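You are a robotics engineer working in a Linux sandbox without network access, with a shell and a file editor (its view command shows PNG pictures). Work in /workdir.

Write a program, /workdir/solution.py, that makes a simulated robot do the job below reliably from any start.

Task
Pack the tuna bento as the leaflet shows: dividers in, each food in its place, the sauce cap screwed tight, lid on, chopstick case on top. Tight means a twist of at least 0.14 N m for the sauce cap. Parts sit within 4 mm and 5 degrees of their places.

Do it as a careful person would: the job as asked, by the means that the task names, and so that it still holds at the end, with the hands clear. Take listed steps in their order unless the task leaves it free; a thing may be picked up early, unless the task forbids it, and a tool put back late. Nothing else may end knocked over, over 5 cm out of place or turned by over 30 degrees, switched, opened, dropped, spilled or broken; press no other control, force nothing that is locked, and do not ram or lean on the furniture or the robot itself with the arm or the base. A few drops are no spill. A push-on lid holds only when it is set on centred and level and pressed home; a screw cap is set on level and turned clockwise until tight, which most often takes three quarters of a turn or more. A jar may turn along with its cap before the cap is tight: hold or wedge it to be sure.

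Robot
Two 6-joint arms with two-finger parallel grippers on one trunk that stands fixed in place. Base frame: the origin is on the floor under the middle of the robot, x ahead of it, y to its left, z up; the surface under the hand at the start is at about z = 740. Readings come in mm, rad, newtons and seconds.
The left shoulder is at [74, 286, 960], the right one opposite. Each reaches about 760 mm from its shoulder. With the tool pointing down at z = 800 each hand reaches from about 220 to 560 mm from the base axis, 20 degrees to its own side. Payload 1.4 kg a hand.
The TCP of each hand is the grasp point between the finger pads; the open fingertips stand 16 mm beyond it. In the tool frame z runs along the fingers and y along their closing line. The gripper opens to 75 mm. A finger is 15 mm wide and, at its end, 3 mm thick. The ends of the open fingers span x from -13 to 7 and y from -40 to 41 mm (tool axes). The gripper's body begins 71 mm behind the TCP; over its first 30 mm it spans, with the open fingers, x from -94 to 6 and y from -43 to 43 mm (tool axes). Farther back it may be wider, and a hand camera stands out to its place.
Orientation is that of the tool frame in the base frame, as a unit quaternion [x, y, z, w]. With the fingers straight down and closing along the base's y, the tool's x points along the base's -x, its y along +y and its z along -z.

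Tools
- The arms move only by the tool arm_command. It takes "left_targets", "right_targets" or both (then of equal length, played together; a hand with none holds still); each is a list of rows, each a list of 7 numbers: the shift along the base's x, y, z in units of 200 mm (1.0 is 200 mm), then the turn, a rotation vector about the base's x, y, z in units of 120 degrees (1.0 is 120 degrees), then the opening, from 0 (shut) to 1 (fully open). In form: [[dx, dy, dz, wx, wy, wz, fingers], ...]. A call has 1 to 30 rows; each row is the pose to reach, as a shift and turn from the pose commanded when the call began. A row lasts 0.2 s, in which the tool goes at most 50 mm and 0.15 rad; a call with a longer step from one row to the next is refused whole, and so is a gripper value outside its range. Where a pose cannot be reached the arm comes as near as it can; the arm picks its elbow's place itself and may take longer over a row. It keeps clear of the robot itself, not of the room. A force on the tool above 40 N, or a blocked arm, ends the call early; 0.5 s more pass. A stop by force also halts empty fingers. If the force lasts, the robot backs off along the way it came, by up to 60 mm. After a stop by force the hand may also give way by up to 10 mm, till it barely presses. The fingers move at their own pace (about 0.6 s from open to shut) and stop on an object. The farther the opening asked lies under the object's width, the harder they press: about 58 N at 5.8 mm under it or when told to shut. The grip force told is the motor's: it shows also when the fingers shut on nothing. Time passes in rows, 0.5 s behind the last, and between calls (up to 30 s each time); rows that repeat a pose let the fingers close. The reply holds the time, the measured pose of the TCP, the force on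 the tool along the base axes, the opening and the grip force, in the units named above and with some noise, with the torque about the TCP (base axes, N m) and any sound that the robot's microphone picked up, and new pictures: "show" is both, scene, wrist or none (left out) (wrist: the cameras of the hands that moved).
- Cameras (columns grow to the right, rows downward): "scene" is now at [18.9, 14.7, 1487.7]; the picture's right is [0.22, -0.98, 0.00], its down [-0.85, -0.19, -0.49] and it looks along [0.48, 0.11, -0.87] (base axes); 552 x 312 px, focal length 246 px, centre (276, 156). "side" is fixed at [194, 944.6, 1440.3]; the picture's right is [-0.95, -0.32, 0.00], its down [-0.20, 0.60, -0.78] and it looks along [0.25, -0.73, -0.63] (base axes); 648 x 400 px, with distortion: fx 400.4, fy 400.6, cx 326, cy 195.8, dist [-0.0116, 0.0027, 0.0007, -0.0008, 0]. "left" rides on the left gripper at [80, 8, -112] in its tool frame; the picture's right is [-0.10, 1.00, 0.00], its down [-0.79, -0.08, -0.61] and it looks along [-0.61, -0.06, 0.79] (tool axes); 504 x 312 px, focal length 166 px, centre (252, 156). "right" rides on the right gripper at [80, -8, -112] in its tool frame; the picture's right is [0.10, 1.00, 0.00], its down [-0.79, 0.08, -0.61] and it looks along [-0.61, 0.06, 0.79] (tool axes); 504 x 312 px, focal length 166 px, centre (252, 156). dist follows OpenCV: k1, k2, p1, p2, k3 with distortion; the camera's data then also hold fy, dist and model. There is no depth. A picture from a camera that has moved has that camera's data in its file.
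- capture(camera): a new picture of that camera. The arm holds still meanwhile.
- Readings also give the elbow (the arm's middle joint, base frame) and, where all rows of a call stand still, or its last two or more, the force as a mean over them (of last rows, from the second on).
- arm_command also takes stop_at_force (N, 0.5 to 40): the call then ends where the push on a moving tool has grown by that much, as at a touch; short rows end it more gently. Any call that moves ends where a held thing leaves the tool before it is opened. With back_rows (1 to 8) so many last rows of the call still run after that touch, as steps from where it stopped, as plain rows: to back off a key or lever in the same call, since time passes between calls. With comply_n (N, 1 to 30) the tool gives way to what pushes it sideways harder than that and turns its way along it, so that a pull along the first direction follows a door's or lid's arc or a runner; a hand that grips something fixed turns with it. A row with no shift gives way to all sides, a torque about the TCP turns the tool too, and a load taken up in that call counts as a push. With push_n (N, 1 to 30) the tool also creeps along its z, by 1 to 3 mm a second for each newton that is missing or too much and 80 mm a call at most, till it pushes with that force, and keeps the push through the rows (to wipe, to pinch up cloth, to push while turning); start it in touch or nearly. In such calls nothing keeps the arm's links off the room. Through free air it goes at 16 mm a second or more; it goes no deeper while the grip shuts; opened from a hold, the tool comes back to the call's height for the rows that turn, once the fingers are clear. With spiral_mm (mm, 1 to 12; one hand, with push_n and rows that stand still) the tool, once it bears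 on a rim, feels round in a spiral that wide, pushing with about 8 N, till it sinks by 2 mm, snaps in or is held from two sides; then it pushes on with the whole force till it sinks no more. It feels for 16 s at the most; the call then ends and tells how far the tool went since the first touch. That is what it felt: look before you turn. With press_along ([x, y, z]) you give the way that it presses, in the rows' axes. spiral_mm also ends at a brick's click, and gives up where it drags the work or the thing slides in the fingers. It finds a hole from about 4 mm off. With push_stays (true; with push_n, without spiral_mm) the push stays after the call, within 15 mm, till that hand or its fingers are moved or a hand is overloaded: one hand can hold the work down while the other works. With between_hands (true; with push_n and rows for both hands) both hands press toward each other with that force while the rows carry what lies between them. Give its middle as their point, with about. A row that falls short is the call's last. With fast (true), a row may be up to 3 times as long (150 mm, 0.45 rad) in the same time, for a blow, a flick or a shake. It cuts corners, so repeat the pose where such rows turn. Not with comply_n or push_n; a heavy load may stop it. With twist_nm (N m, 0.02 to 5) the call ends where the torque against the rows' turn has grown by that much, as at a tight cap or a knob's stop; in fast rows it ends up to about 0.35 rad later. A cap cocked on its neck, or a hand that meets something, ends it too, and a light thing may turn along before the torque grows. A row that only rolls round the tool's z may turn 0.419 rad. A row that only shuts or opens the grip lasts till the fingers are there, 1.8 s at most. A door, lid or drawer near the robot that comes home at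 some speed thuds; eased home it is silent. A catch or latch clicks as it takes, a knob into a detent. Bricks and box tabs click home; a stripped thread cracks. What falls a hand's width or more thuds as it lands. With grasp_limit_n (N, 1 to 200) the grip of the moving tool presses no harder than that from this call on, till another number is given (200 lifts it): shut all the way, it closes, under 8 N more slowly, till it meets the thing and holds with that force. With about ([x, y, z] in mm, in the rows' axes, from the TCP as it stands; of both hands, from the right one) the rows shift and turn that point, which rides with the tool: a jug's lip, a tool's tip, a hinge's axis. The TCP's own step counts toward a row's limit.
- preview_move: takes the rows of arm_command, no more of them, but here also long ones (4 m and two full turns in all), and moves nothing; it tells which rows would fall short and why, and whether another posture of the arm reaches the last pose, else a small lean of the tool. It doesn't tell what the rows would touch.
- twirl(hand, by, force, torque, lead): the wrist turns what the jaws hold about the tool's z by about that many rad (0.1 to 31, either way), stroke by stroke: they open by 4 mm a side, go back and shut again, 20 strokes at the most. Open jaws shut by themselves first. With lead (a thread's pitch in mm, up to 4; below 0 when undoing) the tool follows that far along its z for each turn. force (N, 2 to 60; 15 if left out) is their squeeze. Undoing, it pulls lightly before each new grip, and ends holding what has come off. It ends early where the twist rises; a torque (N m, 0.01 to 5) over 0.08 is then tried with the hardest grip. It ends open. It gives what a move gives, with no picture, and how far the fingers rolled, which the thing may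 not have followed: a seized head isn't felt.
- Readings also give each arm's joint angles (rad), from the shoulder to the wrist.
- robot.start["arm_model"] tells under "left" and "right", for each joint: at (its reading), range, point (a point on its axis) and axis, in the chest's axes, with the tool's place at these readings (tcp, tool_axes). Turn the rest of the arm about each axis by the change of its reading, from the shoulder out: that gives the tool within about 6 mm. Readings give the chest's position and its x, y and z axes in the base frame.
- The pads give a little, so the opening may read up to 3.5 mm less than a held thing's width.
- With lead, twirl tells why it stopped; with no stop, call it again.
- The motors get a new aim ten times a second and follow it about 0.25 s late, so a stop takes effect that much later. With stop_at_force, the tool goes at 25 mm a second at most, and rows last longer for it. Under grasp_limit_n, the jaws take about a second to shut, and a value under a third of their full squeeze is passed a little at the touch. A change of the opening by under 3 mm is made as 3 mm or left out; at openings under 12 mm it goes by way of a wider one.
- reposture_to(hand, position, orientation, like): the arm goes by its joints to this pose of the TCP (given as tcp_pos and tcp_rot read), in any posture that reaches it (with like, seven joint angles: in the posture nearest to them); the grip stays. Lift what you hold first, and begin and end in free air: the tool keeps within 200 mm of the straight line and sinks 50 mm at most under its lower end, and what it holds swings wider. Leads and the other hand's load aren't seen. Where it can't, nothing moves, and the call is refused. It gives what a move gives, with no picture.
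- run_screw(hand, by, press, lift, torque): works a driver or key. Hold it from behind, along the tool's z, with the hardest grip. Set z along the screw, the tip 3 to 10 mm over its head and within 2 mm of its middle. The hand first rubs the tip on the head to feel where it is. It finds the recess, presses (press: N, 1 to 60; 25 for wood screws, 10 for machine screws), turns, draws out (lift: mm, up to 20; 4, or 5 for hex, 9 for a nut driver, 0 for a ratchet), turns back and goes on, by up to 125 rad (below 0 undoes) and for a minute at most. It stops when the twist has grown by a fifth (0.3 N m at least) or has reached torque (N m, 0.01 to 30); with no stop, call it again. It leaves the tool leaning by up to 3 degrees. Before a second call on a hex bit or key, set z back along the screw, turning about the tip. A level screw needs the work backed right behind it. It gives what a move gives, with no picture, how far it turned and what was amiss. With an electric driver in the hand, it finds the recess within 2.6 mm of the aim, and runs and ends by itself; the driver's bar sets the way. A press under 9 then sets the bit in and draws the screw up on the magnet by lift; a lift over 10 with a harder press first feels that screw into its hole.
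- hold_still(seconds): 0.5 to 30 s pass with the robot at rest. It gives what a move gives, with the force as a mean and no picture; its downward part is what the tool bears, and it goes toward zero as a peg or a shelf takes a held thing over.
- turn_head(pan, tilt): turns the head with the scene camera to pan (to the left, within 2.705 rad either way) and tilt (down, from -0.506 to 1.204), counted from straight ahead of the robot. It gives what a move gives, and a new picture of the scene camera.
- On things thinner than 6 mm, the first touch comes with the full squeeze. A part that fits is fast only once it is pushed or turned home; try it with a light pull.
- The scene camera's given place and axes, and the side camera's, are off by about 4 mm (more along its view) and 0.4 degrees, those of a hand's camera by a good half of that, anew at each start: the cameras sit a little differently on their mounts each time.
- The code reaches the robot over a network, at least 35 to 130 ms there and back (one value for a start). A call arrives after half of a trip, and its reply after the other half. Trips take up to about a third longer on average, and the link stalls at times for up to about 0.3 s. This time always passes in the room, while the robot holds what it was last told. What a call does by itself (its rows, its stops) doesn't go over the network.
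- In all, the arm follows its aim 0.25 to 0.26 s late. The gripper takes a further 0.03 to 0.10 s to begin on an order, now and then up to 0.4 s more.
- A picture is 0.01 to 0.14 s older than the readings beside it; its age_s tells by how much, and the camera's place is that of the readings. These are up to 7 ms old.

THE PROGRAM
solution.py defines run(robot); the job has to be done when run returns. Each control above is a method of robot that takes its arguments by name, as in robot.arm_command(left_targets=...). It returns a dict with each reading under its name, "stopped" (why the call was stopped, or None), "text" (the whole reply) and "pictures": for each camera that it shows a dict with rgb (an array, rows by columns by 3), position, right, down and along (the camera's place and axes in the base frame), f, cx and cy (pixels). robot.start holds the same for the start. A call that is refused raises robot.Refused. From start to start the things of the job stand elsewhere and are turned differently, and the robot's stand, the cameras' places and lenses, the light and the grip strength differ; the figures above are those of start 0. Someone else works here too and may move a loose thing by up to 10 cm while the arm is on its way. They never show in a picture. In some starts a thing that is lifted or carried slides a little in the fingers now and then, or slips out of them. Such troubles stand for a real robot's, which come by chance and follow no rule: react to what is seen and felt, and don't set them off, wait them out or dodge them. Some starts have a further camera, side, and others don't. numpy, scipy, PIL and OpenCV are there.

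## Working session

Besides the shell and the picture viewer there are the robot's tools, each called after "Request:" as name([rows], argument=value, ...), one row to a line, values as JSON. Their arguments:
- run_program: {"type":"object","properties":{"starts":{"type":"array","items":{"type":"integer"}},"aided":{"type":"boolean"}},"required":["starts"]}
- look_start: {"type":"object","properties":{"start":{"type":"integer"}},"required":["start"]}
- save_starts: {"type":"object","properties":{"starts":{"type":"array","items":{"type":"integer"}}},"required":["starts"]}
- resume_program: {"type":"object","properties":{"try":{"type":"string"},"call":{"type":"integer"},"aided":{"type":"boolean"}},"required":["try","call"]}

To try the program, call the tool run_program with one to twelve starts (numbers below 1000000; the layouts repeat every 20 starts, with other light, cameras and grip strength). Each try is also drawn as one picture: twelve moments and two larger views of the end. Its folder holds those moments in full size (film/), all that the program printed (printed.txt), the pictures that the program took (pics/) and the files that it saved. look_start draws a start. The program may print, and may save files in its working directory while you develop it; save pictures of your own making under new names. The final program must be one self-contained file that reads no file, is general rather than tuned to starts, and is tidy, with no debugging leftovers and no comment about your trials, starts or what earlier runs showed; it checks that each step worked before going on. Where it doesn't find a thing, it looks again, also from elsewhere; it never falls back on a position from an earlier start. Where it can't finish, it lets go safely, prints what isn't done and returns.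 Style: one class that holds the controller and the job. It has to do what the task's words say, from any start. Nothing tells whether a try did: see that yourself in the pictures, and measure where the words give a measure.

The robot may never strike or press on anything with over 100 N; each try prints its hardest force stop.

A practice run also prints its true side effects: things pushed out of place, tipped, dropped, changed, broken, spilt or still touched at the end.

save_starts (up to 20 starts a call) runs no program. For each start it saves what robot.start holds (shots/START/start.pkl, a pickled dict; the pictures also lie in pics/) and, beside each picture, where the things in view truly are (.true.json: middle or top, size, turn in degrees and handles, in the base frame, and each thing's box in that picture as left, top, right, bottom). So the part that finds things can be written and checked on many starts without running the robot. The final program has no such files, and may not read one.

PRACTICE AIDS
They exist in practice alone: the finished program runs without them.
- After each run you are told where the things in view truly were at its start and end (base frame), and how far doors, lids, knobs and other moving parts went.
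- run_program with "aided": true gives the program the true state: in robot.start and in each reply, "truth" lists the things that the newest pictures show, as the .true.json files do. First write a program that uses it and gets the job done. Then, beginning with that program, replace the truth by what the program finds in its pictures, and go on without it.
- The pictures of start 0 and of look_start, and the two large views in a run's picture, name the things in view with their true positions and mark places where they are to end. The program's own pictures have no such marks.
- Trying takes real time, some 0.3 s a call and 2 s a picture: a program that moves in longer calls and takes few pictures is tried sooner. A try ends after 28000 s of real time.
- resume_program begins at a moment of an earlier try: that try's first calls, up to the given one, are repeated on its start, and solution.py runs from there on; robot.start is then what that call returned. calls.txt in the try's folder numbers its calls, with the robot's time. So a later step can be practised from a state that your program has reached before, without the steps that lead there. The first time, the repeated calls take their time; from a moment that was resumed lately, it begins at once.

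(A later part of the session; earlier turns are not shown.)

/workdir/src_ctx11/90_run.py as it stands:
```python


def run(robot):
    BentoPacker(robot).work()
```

```bash
cd /workdir && ls && ls runs | tail -12 && wc -l src/*.py solution.py && cat build.sh sb.sh lg.sh && cat exp/j1.py
```

```text
__pycache__
build.sh
ctl.py
dev.py
exp
geo.py
harness.py
kin.py
lg.sh
lib.py
mk.sh
mock.py
mont.py
pics
runs
sb.sh
shots
solution.py
src
src_ctx10
src_ctx11
src_ctx4
src_ctx5
src_ctx6
src_ctx7
src_ctx8
src_ctx9
start0
summ.py
tmp
up.py
031_start4
031_start5
031_start6
031_start7
032_start0
032_start1
032_start2
032_start3
032_start4
032_start5
032_start6
032_start7
    75 src/00_head.py
   101 src/05_arm.py
   159 src/10_shapes.py
   272 src/15_vision.py
    55 src/16_room.py
    67 src/17_match.py
    89 src/18_grips.py
   169 src/20_class.py
   169 src/25_track.py
   245 src/27_find.py
   138 src/30_plan.py
   375 src/35_hands.py
   523 src/40_job.py
     4 src/90_run.py
  2559 solution.py
  5000 total
#!/bin/bash
# ./build.sh            -> final solution.py ; ./build.sh exp/NAME.py -> solution.py with dev harness
cd /workdir; cat src/[0-8]*.py > lib.py
if [ -z "$1" ]; then cat lib.py src/90_run.py > solution.py
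elif [ "$1" != lib ]; then (echo "import os; os.environ['OMP_NUM_THREADS']=os.environ['OPENBLAS_NUM_THREADS']='1'"; cat lib.py harness.py "$1") > solution.py; fi
#!/bin/bash
# sb.sh RUN [starts] : phases, setbacks, misplacements
for d in runs/$1_start*; do n=${d##*start}; if [ -n "$2" ] && [[ ! " $2 " =~ " $n " ]]; then continue; fi
echo "--- $n: $(grep '] t=.*=====' $d/log.txt | sed 's/ t=[0-9]* ===== /:/; s/\[//; s/\]//' | tr '\n' ' ')"
grep -v '^  \|^Trace\|^$\|^During\|state saved\|=====' $d/log.txt | awk '/^\[/{n=$1} /^[a-z][a-z ]*: /&&!/^head/{print n,$0} / OFF |REFUSED|heard|stopped.:|out of reach|table views/{print}' | sed 's/ t=[0-9.]*//; s/  */ /g; s/placing the //' | cut -c1-150; done
#!/bin/bash
# lg.sh RUN_START PHASE [lines] : log from that phase on
r=runs/${1/_/_start}; echo "--- $1"; sed -n "/===== $2/,\$p" $r/log.txt | grep -v '^  \|^Trace\|^$\|^During\|state saved' | sed 's/ t=[0-9.]*//; s/  */ /g' | cut -c1-230 | head -${3:-60}
def experiment(s):
    s.quiet=True; go(s,*resume(s))
```

```bash
cd /workdir && cat harness.py && cat src/40_job.py
```

```text
# ======== dev harness
import sys, pickle, time, traceback
np.set_printoptions(precision=1, suppress=True, linewidth=170)
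NAME={'closed box':'box','bento box':'box','seared tuna slice':'tuna','omelette slice':'omelette','cucumber roll':'roll','bento lid':'lid'}
U=np.array([1,1,1,1/DEG,1/DEG,1/DEG])
def tpose(t): return shift(*t['centre'])@turn(2,t['yaw']*DEG)
class Tap:
    def __init__(s,robot): s._r=robot; s.start=robot.start; s.Refused=robot.Refused; s.n=0; s.t=robot.start.get('t',0); s.last=dict(robot.start); s.f=open('calls.pkl','wb'); s.packer=None
    def __getattr__(s,name):
        def call(**kw):
            s.n+=1
            try: r=getattr(s._r,name)(**kw)
            except s.Refused as e: print(f'[{s.n}] REFUSED',name,str(e)[:200]); raise
            s.last.update({k:v for k,v in r.items() if k!='pictures'}); s.t=r.get('t',s.t); s.pics=r.get('pictures')
            odd={k:v for k,v in r.items() if 'out of reach' in k or 'sound' in k or 'hear' in k or (k=='stopped' and v)}
            if 'push_n' in kw: odd=r['text'].split('chest')[-1][-400:]
            if odd: print(f'[{s.n}] t={s.t}',name,str(odd)[:400])
            pickle.dump((s.n,name,kw,{k:v for k,v in r.items() if k not in('pictures','truth')}),s.f); s.f.flush()
            return r
        return call
class Dev(BentoPacker):
    def __init__(s,robot):
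        s.obs=open('obs.pkl','wb'); s.quiet=False; s.t0=time.time(); super().__init__(Tap(robot))
    def say(s,*a): print(f'[{s.robot.n}] t={s.robot.t:.0f}',*a)
    def truth(s,kind): return [t for t in s.robot.last.get('truth',[]) if NAME.get(t['name'],t['name'])==kind]
    def of(s,kind): return [t for t in s.things if t.kind==kind]
    def from_truth(s):
        for kind in set(KINDS):
            for th,t in zip(s.of(kind),sorted(s.truth(kind),key=lambda t:-t['centre'][0])):
                P=tpose(t); flat=t['tilt']==0; s.assume(th,P,s.spread(th,P,4,.6 if flat else 3,.005 if flat else .03 if t['tilt']<5 else .3,.03))
        s.set_room(shift(*s.of('long divider')[0].pose[:3,3]))
    def view_of(s,camera,picture):
        v=super().view_of(camera,picture); v.n=s.robot.n; v.camera=camera; v.width=s.arms[camera].width if camera in s.arms else 0; v.gains=np.median(s.gains.get(camera,[np.ones(3)])[-9:],0); return v
    def observe(s,view,thing,*a,**k):
        rows=np.r_[:78,thing.rows]; M0,J=s.expect(view,thing); cov=J@s.cov[np.ix_(rows,rows)]@J.T; blocks=s.blocks(s.camera(view),[thing])
        ok=super().observe(view,thing,*a,**k); M1,_=s.expect(view,thing)
        pickle.dump(dict(n=view.n,hand=view.hand,width=view.width,gains=view.gains,kind=thing.kind,held=thing.holder,stats=s.stats[:2],M0=M0,M1=M1,cov=cov,ok=ok,blocks=blocks,cam=s.camera(view)),s.obs); s.obs.flush()
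        if not(s.quiet and ok): s.say(' see',thing.kind,thing.holder or '',untwist(inv(M0)@M1)*U if ok else 'FAILED %.2f %.2f'%s.stats[:2])
        return ok
    def layout(s):
        T=pickle.load(open('/workdir/tmp/truths.pkl','rb')); box=lambda L:np.array([t['centre'] for t in L if t['name']=='bento box'][0])
        return min(range(20),key=lambda n:norm(box(T[n])-box(s.robot.start['truth'])))
    def force(s,hand='left'): return np.array(s.robot.last.get(hand+'_mean force',s.robot.last[hand+'_ft_force']))
    def save(s,name):
        pickle.dump({k:v for k,v in vars(s).items() if k not in('robot','obs','t0')},open(name+'.state','wb')); s.say('state saved',name); open(name+'.stamp','w').write(repr((s.robot.t,list(s.robot.last['left_tcp_pos']))))
    def load(s,path):
        d=pickle.load(open(path,'rb')); new=s.things; vars(s).update(d)
        for a in s.arms.values(): vars(a).setdefault('gaps',[]); vars(a).setdefault('squeeze',0)
        for t,n in zip(s.things,new): v={**vars(n),**vars(t)}; vars(t).clear(); vars(t).update(v); t.shape=SHAPES[t.kind]
    def hold_pot(s):
        s.fingers('right',0,grasp_limit_n=30); s.say(' HOLD POT',s.arms['right'].width); return super().hold_pot()
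    def drag_box(s): s.say('DRAG',s.where(s.box)[:3,3],s.box_cost,s.box_costs(s.where(s.box)[None])); super().drag_box(); s.say(' dragged',s.where(s.box)[:3,3],s.box_cost)
    def take(s,th,way):
        if th.holder!=way.hand:
            g=way.grip; T=s.where(th)@g.pose; a=untwist(inv(g.pose)@g.held)[3:]/DEG
            s.say('PICK',th.kind,way.hand,s.where(th)[:3,3],'tilt %.0f tool tilt %.0f askew %.0f open %.0f/%.0f cost %.1f/%.1f'%(tilt_of(s.where(th))/DEG,tilt_of(T@FLIP)/DEG,norm(a),g.opening,g.width,g.cost,way.cost),'->',way.goal[:3,3],'yaw %.0f tilt %.0f'%(yaw_of(way.goal)/DEG,tilt_of(way.goal)/DEG))
        return super().take(th,way)
    def true_off(s,th):
        T=s.truth(th.kind); B=s.truth('box')
        if not T or not B or th.place is None: return ''
        B=tpose(B[0]); B=B@turn(2,np.pi*(B[:3,0]@s.where(s.box)[:3,0]<0)); t=min(T,key=lambda t:norm(t['centre']-(B@th.place)[:3,3])); d=inv(th.place)@inv(B)@tpose(t)
        return 'true %s yaw %.0f tilt %.0f'%(d[:3,3].round(0),wrap(yaw_of(d),np.pi)/DEG*bool(th.shape.period),t['tilt'])
    def inspect(s,things):
        for th in things:
            super().inspect([th]); d=inv(th.place)@th.pose
            s.say('SITS' if s.sits(th) else 'OFF',th.kind,d[:3,3],'yaw %.1f tilt %.1f'%(wrap(yaw_of(d),np.pi)/DEG*bool(th.shape.period),tilt_of(d)/DEG),'doubt'*bool(th.doubtful),s.true_off(th))
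    def grasp(s,h,th,g):
        m=s.miss(h,s.where(th)@g.pose)*U
        try: super().grasp(h,th,g)
        finally: s.say(' grasp miss',m,'width',s.arms[h].width,'force',s.robot.last.get(h+'_grip_force'))
    def release(s,h,goal,holder,sw):
        th=s.held(h)
        if holder: s.say(' release',untwist(inv(s.frame(holder)@goal)@s.where(th))*U,'width',s.arms[h].width,s.true_off(th))
        return super().release(h,goal,holder,sw)
    def gauge(s,b,g,w): s.say(' GAUGE',b.kind,'%.1f'%(s.arms[b.holder].width+.25*s.arms[b.holder].squeeze),g.width,[t['tilt'] for t in sorted(s.truth(b.kind),key=lambda t:norm(t['centre']-s.where(b)[:3,3]))[:1]]); super().gauge(b,g,w)
    def offsets(s,th,goal):
        h=super().offsets(th,goal); s.say(' height %.1f'%h[:,2].max(),untwist(inv(s.where(s.box)@goal)@s.where(th))*U,s.force()); return h
    def back_off(s):
        s.setbacks=getattr(s,'setbacks',0)+1; s.say('setback',s.setbacks)
        if s.setbacks>LIMIT: raise KeyError('too many setbacks')
        super().back_off()
    def table_views(s,count):
        s.sweeps=getattr(s,'sweeps',0)+1; s.say('table views')
        if s.sweeps>LIMIT+1: raise KeyError('too many sweeps')
        return super().table_views(count)
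    def look_for(s,th,p,r,c):
        s.merits=[]; n=s.robot.n; ok=super().look_for(th,p,r,c); s.say(' look for',th.kind,p,r,'from',n,'ok' if ok else 'FAILED',*['%.2f'%m for m in sorted(s.merits)[:-4:-1]],'' if th.pose is None else 'tilt %.0f'%(tilt_of(s.where(th))/DEG)); return ok
    def noted(s,thing,each,found):
        if not s.quiet: s.say(' noted',thing.kind,each.pose[:3,3],'tilt %.0f share %.2f outline %.2f merit %.0f'%(tilt_of(each.pose)/DEG,each.share,each.outline,each.merit))
    def error(s,th):
        T=[t for t in s.robot.last.get('truth',[]) if NAME.get(t['name'],t['name'])==th.kind] or [t for t in s.robot.start.get('truth',[]) if NAME.get(t['name'],t['name'])==th.kind]
        if th.pose is None: return th.kind+' MISSING'
        if not T: return ''
        P=s.where(th); t=min(T,key=lambda t:norm(t['centre']-P[:3,3])); d=P[:3,3]-t['centre']; tl=tilt_of(P)/DEG; dy=abs(wrap(yaw_of(P)-t['yaw']*DEG,np.pi))/DEG*bool(th.shape.period)
        return f"{th.kind} off {norm(d[:2]):.0f} dz {d[2]:.0f} tilt {tl:.0f}/{t['tilt']:.0f} yaw {dy:.0f}" if norm(d[:2])>20 or abs(tl-t['tilt'])>8 or(dy>8 and tl<45) else ''
MOCK=False; LIMIT=5
def phases(s):
    def pack(*kinds): return lambda:[s.pack(k) for k in kinds]
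    return dict(survey=s.survey,box=lambda:s.attempt('box',s.place_box),dividers=pack('long divider','short divider'),fan=lambda:s.attempt('fan',s.face_fan),
        tuna=pack('tuna'),omelette=pack('omelette'),rice=pack('rice ball'),cups=pack('ginger cup','bean cup'),rolls=pack('roll'),pot=pack('pot'),
        cap=lambda:s.attempt('cap',s.seal_pot),check=lambda:s.attempt('check',s.check_over),lid=pack('lid'),case=pack('case'))
def go(s,*names):
    for name in names or phases(s):
        s.say('=====',name); s.setbacks=s.sweeps=0; phases(s)[name](); s.save(name); s.done=name
def resume(s):
    import glob
    for f in sorted(glob.glob('/workdir/runs/*/*.stamp'))[::-1]:
        if open(f).read()==repr((s.robot.start['t'],list(s.robot.start['left_tcp_pos']))):
            s.load(f[:-5]+'state'); s.quiet=True; s.say('loaded',f); N=list(phases(s)); name=f.split('/')[-1][:-6]
            return N[N.index(name)+1:] if name in N else N
    return list(phases(s))
def run(robot):
    import contextlib
    s=Dev(robot); s.done=''; err=''
    with open('log.txt','w',buffering=1) as f, contextlib.redirect_stdout(sys.stdout if MOCK else f):
        try: experiment(s)
        except Exception: print(traceback.format_exc()); err=traceback.format_exc().splitlines()[-1]
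    s.say('done',s.done,err,'real',round(time.time()-s.t0),'cpu',round(time.process_time()))
    # ------------------------------------------------------------ putting things in their places

    def sits(self, thing):
        return thing.seated and not thing.doubtful

    def misfit(self, thing):
        """How far a thing in the box is from its place: sideways, in height, and by tilt or turn in degrees."""
        off = inv(thing.place) @ thing.pose
        turned = abs(wrap(yaw_of(off), thing.shape.period)) if thing.shape.period else 0
        return np.array([norm(off[:2, 3]), abs(off[2, 3]), max(tilt_of(off), turned) / DEG])

    def overhead(self, thing):
        """The tool's pose that has the camera straight over the thing, and shows it and most of the box."""
        heading, pitch, height = grid(np.arange(24) * np.pi / 12, [0.15, 0.35], [222, 250])
        tools = (shift(*self.where(thing)[:2, 3], BOARD_Z + height + 20 * (thing is self.case))
                 @ turn(2, heading) @ turn(1, pitch) @ FLIP @ shift(*-CAMERA_MOUNT['left'][:3, 3]))
        rim = carry(self.where(self.box), corner_points(self.box.shape, 20))
        shows = in_sight('left', tools, rim[rim[:, 2] > BOARD_Z + 30]).mean(1)
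        if thing is self.case:
            shows += 2 * in_sight('left', tools, carry(self.where(thing), corner_points(thing.shape, 60))).all(1)
        way = abs(self.rough_joints('left', tools) - self.arms['left'].q) @ [1, 1, 1, 1, 1, 0.3]
        costs = self.awkwardness('left', tools) + 0.4 * way - 3 * shows
        return tools[np.argmin(costs + (15 - self.clearance(tools, self.bulk('left', 75))).clip(0))]

    def inspect(self, things):
        """Looks straight down on each of these things in the box, and judges whether it is in its place.

        One that was found there before is judged a little more mildly.
        """
        for thing in things:
            self.reach('left', self.overhead(thing), 75)
            view = self.look('left', [self.box])
            flat = self.where(self.box) @ shift(*thing.pose[:2, 3], thing.place[2, 3]) @ turn(2, yaw_of(thing.pose))
            seen, contrast = centre_on(view, thing.shape, inv(self.camera(view)) @ flat)
            if contrast > 0.115 and thing.kind not in ('pot', 'case'):
                self.assume(thing, self.camera(view) @ seen, self.spread(thing, flat, 0.4, 0.3, 0.005, 0.012), 'box')
            else:
                self.loosen(thing, 2, 2.5 if thing is self.case else 0.3, 0.01, 1.5 / thing.shape.half.max())
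                thing.doubtful = thing.tumbled = not self.confirm(view, thing)
            limits = [6, 3, 6] if thing.kind == 'pot' else [3.3, 5.5, 3.9] if thing.seated else [2.8, 5.5, 3.2]
            thing.seated = (self.misfit(thing) < limits).all()

    def leeway(self, thing, goal, reach, heights):
        """The goal, shifted along the box by up to this much to where the thing has most room on its way down."""
        steps = np.linspace(-reach, reach, 17)
        poses = self.where(self.box) @ shift(steps, 0, np.array(heights)[:, None]) @ goal
        room = distances(carry(poses, corner_points(thing.shape)), self.solids([thing], floor=False)).min((0, 2))
        return shift(steps[np.argmax(np.minimum(room, 9) - 0.1 * abs(steps))]) @ goal

    def come_over(self, thing, goal, up, tolerance=FINE):
        """Brings the load to this height over its goal in the box, and aims it there."""
        self.reach('left', self.over('left', goal, 'box', max(up + 10, 62)))
        view = self.look_at_load('left', [self.box])
        self.look_round(view, (self.where(self.box) @ goal)[:3, 3], [thing])
        self.approach('left', self.over('left', goal, 'box', up))
        self.aim('left', lambda: self.over('left', goal, 'box', up), [self.box, thing], tolerance)

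    def lay_in(self, thing, goal):
        """Sets a food, a cup or the pot on the floor of the box.  One that touches down early has slid in the fingers."""
        self.come_over(thing, self.leeway(thing, goal, 8, [8, 25, 42]), 40, FINE * [1, 1, 2, 1.5, 1.5, 1])
        self.approach('left', self.over('left', self.leeway(thing, goal, 8, [8, 25]), 'box', 9), 35)
        goal = self.leeway(thing, goal, 0.8, [8])
        self.look('left', others=[self.box])
        height = lambda: (self.where(thing) - self.where(self.box) @ goal)[2, 3]
        if height() < 14:
            self.approach('left', self.over('left', goal, 'box', 2.5), 20)
        if height() > 12:
            thing.pose = inv(self.tool('left')) @ shift(z=-9) @ self.where(thing)
            self.withdraw('left')
            self.stand(thing)
            raise RuntimeError(f'the {thing.kind} does not get down to its place')
        up = height() if height() > 6 else 2.5
        self.aim('left', lambda: self.over('left', goal, 'box', up), [self.box], FINE * [0.9, 0.9, 1.5, 1.3, 1.3, 1])
        self.release('left', goal, 'box', 2)
        self.inspect([thing] + [other for other in self.packed if other.shape.small and self.sits(other)
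                                and norm((other.place - thing.place)[:2, 3]) < 45])

    def offsets(self, thing, goal):
        """How far each corner of the load is from where it would be at the goal, along the goal's axes."""
        self.look_at_load('left', [self.box])
        corners = corner_points(thing.shape)
        return carry(inv(self.where(self.box) @ goal) @ self.where(thing), corners) - corners

    def work_in(self, divider, goal, up):
        """Lowers the divider to this height over its goal, or pushes it home if that is below 0.
        Where it catches on a rib, both its ends are wiggled under a light push."""
        self.approach('left', self.over('left', goal, 'box', up), 25)
        for width in (4, 7, 10, None):
            top = self.offsets(divider, goal)[:, 2].max()
            if top < max(up + 5, 3.5):
                return
            if width is None:
                raise RuntimeError(f'the {divider.kind} does not go in')
< truncated lines 213-364 >
...re(pot) @ axis @ turn(2, -0.9) @ turn(1, -np.pi / 2)
                                      @ shift(2.5 + lower, 0, -9 - back))
        self.approach('left', turned(-0.8))
        self.travel('right', self.joints_for('right', grip(130)), 62)
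        try:
            for back, lower in ((60, 0), (30, 0), (0, 0), (0, 3), (0, 6)):
                self.approach('right', grip(back, lower))
                self.aim('right', lambda: grip(back, lower), [pot], FINE * (1.3 + back / 30), 2)
                if not back and self.hold_pot():
                    return self.twist_tight(turned)
            raise RuntimeError('the right hand does not find the pot under the cap')
        finally:
            self.fingers('right', 62)
            self.slide('right', self.tool('right') @ shift(z=-130), 90)

    def hold_pot(self):
        """Closes the right hand on the pot.  It opens again if it meets the cap, which is wider."""
        width = self.fingers('right', 0, grasp_limit_n=30)
        if width < 5:
            self.cap_came_off()
        if not 30 < width < 35.9:
            self.fingers('right', 62)
        return 30 < width < 35.9

    def twist_tight(self, turned):
        """Twists stroke by stroke, till the torque has stopped the wrist twice at about the same angle."""
        stops = 0
        for _ in range(14):
            start = untwist(inv(turned(0)) @ self.tool('left'))[5]
            path = self.joints_for('left', turned(np.arange(start + 0.02, 0.1, 0.02)[:28]))
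            stopped = not self.follow('left', path, twist_nm=TIGHT)
            now = untwist(inv(turned(0)) @ self.tool('left'))[5]
            stops = stops + 1 if stopped and (not stops or now - start < 0.2) else int(stopped)
            if stops == 2:
                return True
            if now > -0.3:
                self.fingers('right', 50)
                self.approach('left', turned(-0.8))
                if not self.hold_pot():
                    break
        return False

    # ------------------------------------------------------------ getting things within reach

    def stand(self, thing):
        """Moves a small thing to the board near the left hand: upright if that can be done, else half way there or
        as it lies.  Returns whether a hand could take it."""
        upward = lambda: resting_frame(thing.shape, self.where(thing))[:3, 2]
        aims = [(np.eye(3)[2], False, 0)] + [(np.eye(3)[0], False, 0)] * bool(upward()[2] < -0.5)
        best, bound = None, 22
        for up, rough, extra in aims + [(upward(), True, 1 if upward()[2] > 0.5 else 6)]:
            goals = self.stands(thing, up)
            for hand in SIDE if bound > 4 or not rough else ():
                way = self.plan(hand, thing, goals, rough, bound - extra)
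                if way is not None:
                    best, bound = (way, up), way.cost + extra
        if best is not None:
            way, up = best
            self.pick(thing, way)
            ways = [self.plan(way.hand, thing, self.stands(thing, each)) for each in (up, upward())]
            self.set_down(way.hand, (ways[0] or ways[1] or way).goal)
        return best is not None

    def stage(self, thing):
        """Brings a small thing within easy reach, or else a neighbour that is in the hand's way."""
        apart = lambda other: norm((self.where(other) - self.where(thing))[:3, 3])
        loose = [other for other in self.known([thing]) if other.shape.small and not other.seated and apart(other) < 80]
        if not any(self.stand(each) for each in [thing] + sorted(loose, key=apart)):
            thing.doubtful = thing.holder not in SIDE
            raise RuntimeError(f'no hand can take the {thing.kind}')

    def unload(self, hand):
        """Puts down what the hand holds at a free spot, or else where it was taken."""
        thing = self.held(hand)
        if thing is None or thing.shape.small and self.stand(thing):
            return
        way = None
        if not (thing.shape.small or thing is self.box):
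            poses, costs = self.sidings(thing, [])
            way = self.plan(hand, thing, either_way(poses, costs))
        self.set_down(hand, thing.origin if way is None else way.goal)

    def shove(self, thing, poses, costs):
        """Carries a large thing to one of these poses."""
        goals = either_way(poses, costs)
        way = self.plan('left', thing, goals, True)
        if way is None:
            thing.doubtful = thing.holder not in SIDE
            raise RuntimeError(f'the {thing.kind} cannot be moved')
        self.pick(thing, way)
        self.set_down('left', (self.plan('left', thing, goals) or way).goal)

    def place_box(self):
        """One step towards having the box where the left hand reaches all of it; True once it is there."""
        self.unload('left')
        self.clear_doubts([self.box, self.lid, self.case])
        poses = self.flat_poses(self.box, np.arange(-150, 360, 15))
        poses = np.r_[[self.where(self.box)], poses[norm(poses[:, :2, 3] - [60, 300], axis=1) < 490]]
        points, movable = self.footprint(self.box, poses), [self.lid, self.case]
        room = distances(points, self.solids([self.box] + movable, floor=False)).min(1)
        in_way = np.array([distances(points, [(self.where(thing), thing.shape.half, 0)]).min(1) < 10 for thing in movable])
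        costs = self.box_costs(poses) + (self.beyond_board(points).max(1) + 5).clip(0) / 12
        costs[0], in_way[:, 0] = costs[0] - 1.2, False
        costs[1:] += (np.where(room > 22, (35 - room).clip(0) / 15, np.inf) + [1.0, 0.6] @ in_way)[1:]
        options = []
        for k in np.argsort(costs)[:25]:
            if all(costs[k] < option[0] for option in options):
                extra, taken = self.clearing(poses[k], [thing for thing, hit in zip(movable, in_way[:, k]) if hit])
                options.append((costs[k] + 0.4 * extra, k, taken))
        _, best, taken = min(options, key=lambda option: option[0])
        if len(taken) > 1:
            thing, _ = taken.pop(1)
            self.shove(thing, *self.sidings(thing, taken))
        elif best:
            good = (costs < costs[best] + 0.5) & ~in_way.any(0) & (np.arange(len(poses)) > 0)
            self.shove(self.box, poses[good], 3 * (costs[good] - costs[best]))
        self.box_cost = self.box_costs(poses[best][None])[0]
        return not best

    def drag_box(self):
        """Slides the box with its contents back into easier reach, if there is a free way."""
        box, start = self.box, self.where(self.box)
        x, y, yaw = grid(np.arange(-120, 121, 15), np.arange(-120, 121, 15), np.arange(-4, 5) * 0.2)
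        on_way = lambda share, k: shift(share * x[k], share * y[k]) @ start @ turn(2, share * yaw[k])
        poses, solids = on_way(1, slice(None)), self.solids([box], floor=False)
        costs = self.box_costs(poses) + (self.beyond_board(self.footprint(box, poses)).max(1) + 5).clip(0) / 12
        costs += 0.004 * np.hypot(x, y) + 0.5 * abs(yaw)
        now = self.box_costs(start[None])[0]
        some = np.flatnonzero(costs < now - 0.5)
        needed = min(distances(self.footprint(box, start), solids).min() - 1, 12)
        for share in (1, 0.75, 0.5, 0.25):
            some = some[distances(self.footprint(box, on_way(share, some)), solids).min(1) > needed]
        way = self.plan('left', box, lambda grip: (poses[some], 3 * costs[some]), True) if len(some) else None
        if way is not None:
            self.take(box, way)
            self.slide('left', self.over('left', way.goal, None, 1), 30)
            self.leave('left', way.goal)
        self.box_cost = self.box_costs(self.where(box)[None])[0]

    def face_fan(self):
        """Turns the box's frame so that its front is the wall with the gold fan."""
        x, z = grid(np.r_[-12:13:4, -60:-39:4, 40:61:4], np.arange(-2, 11, 3))
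        towards = np.sign((inv(self.box.pose) @ [60, 300, 0, 1])[1])
        points = carry(self.box.pose, np.c_[x, np.full(len(x), 88.5 * towards), z])
        tools, shows = self.outlooks('left', points, (810, 930), 30000)
        eyes = (tools @ CAMERA_MOUNT['left'])[:, :3, 3]
        rays = eyes - points.mean(0)
        worth = shows.all(1) * towards * (rays @ self.box.pose[:3, 1]) / norm(rays, axis=1)**2
        for k in np.argsort(-worth)[:min(60, (worth > 0).sum())]:
            clear = self.clearance(tools[k], self.bulk('left', 75)) > 20
            if clear and not hidden(eyes[k], points, self.blocks(without=[self.box])).any():
                self.reach('left', tools[k], 75)
                view = self.look('left', [self.box])
                pixels = project(view, carry(inv(self.camera(view)), points))
                if look_up(view, pixels)[1].mean() > 0.9:
                    gold = cv2.remap(view.colour, *pixels.T[:, None].astype(np.float32), cv2.INTER_LINEAR)[0, :, 1]
                    fan = np.median(gold[abs(x) < 20]) - np.median(gold[abs(x) > 20]) > 25
                    self.front = turn(2, np.pi * (fan == (towards > 0)))
                    return True
        return False

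    # ------------------------------------------------------------ the job

    def clear_doubts(self, needed):
        for thing in needed:
            self.locate(thing)
        for thing in self.known():
            if thing.doubtful:
                with suppress(RuntimeError):
                    self.locate(thing, far=False)

    def fetch(self, thing):
        """Takes the thing with the left hand, fit for its place; or else brings it nearer and returns None."""
        for hand in SIDE:
            if self.held(hand) is not thing:
                self.unload(hand)
        self.clear_doubts([self.box, thing])
        strayed = self.box.shape.lined and self.box_costs(self.where(self.box)[None])[0] > self.box_cost + 1.5
        if strayed and (thing.shape.small or thing.holder != 'left'):
            self.unload('left')
            return self.drag_box()
        bound = (2.5 if thing is self.lid else 5) + 3 * max(thing.tries - thing.shape.small, 0)
        way = self.plan('left', thing, self.seats(thing), not thing.shape.small, bound)
        thing.tries += way is None
        if way is not None and not thing.ambiguous:
            self.pick(thing, way)
            thing.tries = 0
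            return inv(self.where(self.box)) @ (self.plan('left', thing, self.seats(thing)) or way).goal
        if thing.shape.small:
            self.stage(thing)
        elif thing.holder == 'left' or thing not in self.dividers:
            self.shove(thing, *self.sidings(thing, []))
        return None

    def fill(self):
        """One step for the first of the things packed so far that isn't in its place; True once they all are."""
        self.clear_doubts([self.box] + self.packed)
        thing = next((thing for thing in self.packed if not self.sits(thing)), None)
        loose = thing and thing.holder == 'box' and not thing.ambiguous and (thing.shape.small or thing is self.case)
        if loose and (self.misfit(thing) < [7, 4, 10]).all():
            self.unload('left')
            self.inspect([thing])
        goal = self.fetch(thing) if thing and not self.sits(thing) else None
        if goal is not None:
            fit = {'long divider': self.slot_in, 'short divider': self.slot_in, 'lid': self.press_on, 'case': self.lay_on}
            fit.get(thing.kind, self.lay_in)(thing, goal)
        return all(map(self.sits, self.packed))

    def attempt(self, name, step, *arguments):
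        """Repeats a step until it reports success, backing off after each setback."""
        for _ in range(20):
            try:
                if step(*arguments):
                    return
            except RuntimeError as setback:
                print(f'{name}: {setback}')
                self.back_off()
        raise RuntimeError(f'{name} did not succeed')

    def back_off(self):
        """Lifts the hands off the work.  A large thing may have swung in the fingers, so it is lifted further."""
        for hand in SIDE:
            thing = self.held(hand)
            large = thing is not None and not thing.shape.small
            if self.tool(hand)[2, 3] < BOARD_Z + 85 + 30 * large:
                with suppress(RuntimeError):
                    self.withdraw(hand, HOVER + 35 * large)
                if large:
                    self.cov[np.ix_(thing.rows, thing.rows)] += 16 * self.arms[hand].sliding

    def pack(self, kind):
        """Puts all things of a kind in their places, the nearest first."""
        for x, y, yaw in PLACES[kind]:
            free = [thing for thing in self.things if thing.kind == kind and thing.place is None]
            thing = max(free, key=lambda thing: -1e3 if thing.pose is None else self.where(thing)[1, 3] - self.where(thing)[0, 3])
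            z = LID_Z if thing is self.lid else self.box_level() - BOARD_Z - 27.5 + thing.shape.half[2]
            thing.place = self.front @ shift(x, y, z) @ turn(2, yaw * DEG)
            self.packed.append(thing)
            self.attempt(f'placing the {kind}', self.fill)

    def check_over(self):
        self.inspect([thing for thing in self.packed if thing.shape.small and self.sits(thing)])
        return self.fill()

    def steps(self):
        """The leaflet's steps, each with what it achieves."""
        def packing(*kinds):
            return lambda: [self.pack(kind) for kind in kinds]

        return [('finding the things', self.survey),
                ('setting the box ready', lambda: self.attempt('moving the box', self.place_box)),
                ('fitting the dividers', packing('long divider', 'short divider')),
                ('finding the front of the box', lambda: self.attempt('looking for the fan', self.face_fan)),
                ('filling the back row', packing('tuna', 'omelette', 'rice ball')),
                ('filling the front row', packing('ginger cup', 'bean cup', 'roll', 'pot')),
                ('screwing the cap tight', lambda: self.attempt('sealing the pot', self.seal_pot)),
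                ('checking the filling', lambda: self.attempt('checking the filling', self.check_over)),
                ('pressing the lid on', packing('lid')),
                ('laying the chopstick case on top', packing('case'))]

    def clear_hands(self):
        """Puts down whatever is held and takes both hands away from the work."""
        for hand in SIDE:
            with suppress(RuntimeError, self.robot.Refused):
                self.unload(hand)
            with suppress(RuntimeError, self.robot.Refused):
                self.back_off()
                self.travel(hand, PARKED[hand], 75)

    def work(self):
        steps = self.steps()
        try:
            while steps:
                steps[0][1]()
                steps.pop(0)
            print('The bento is packed.')
        except Exception as trouble:
            print(f'Giving up: {trouble}. Not done: ' + '; '.join(name for name, _ in steps) + '.')
        self.clear_hands()
```

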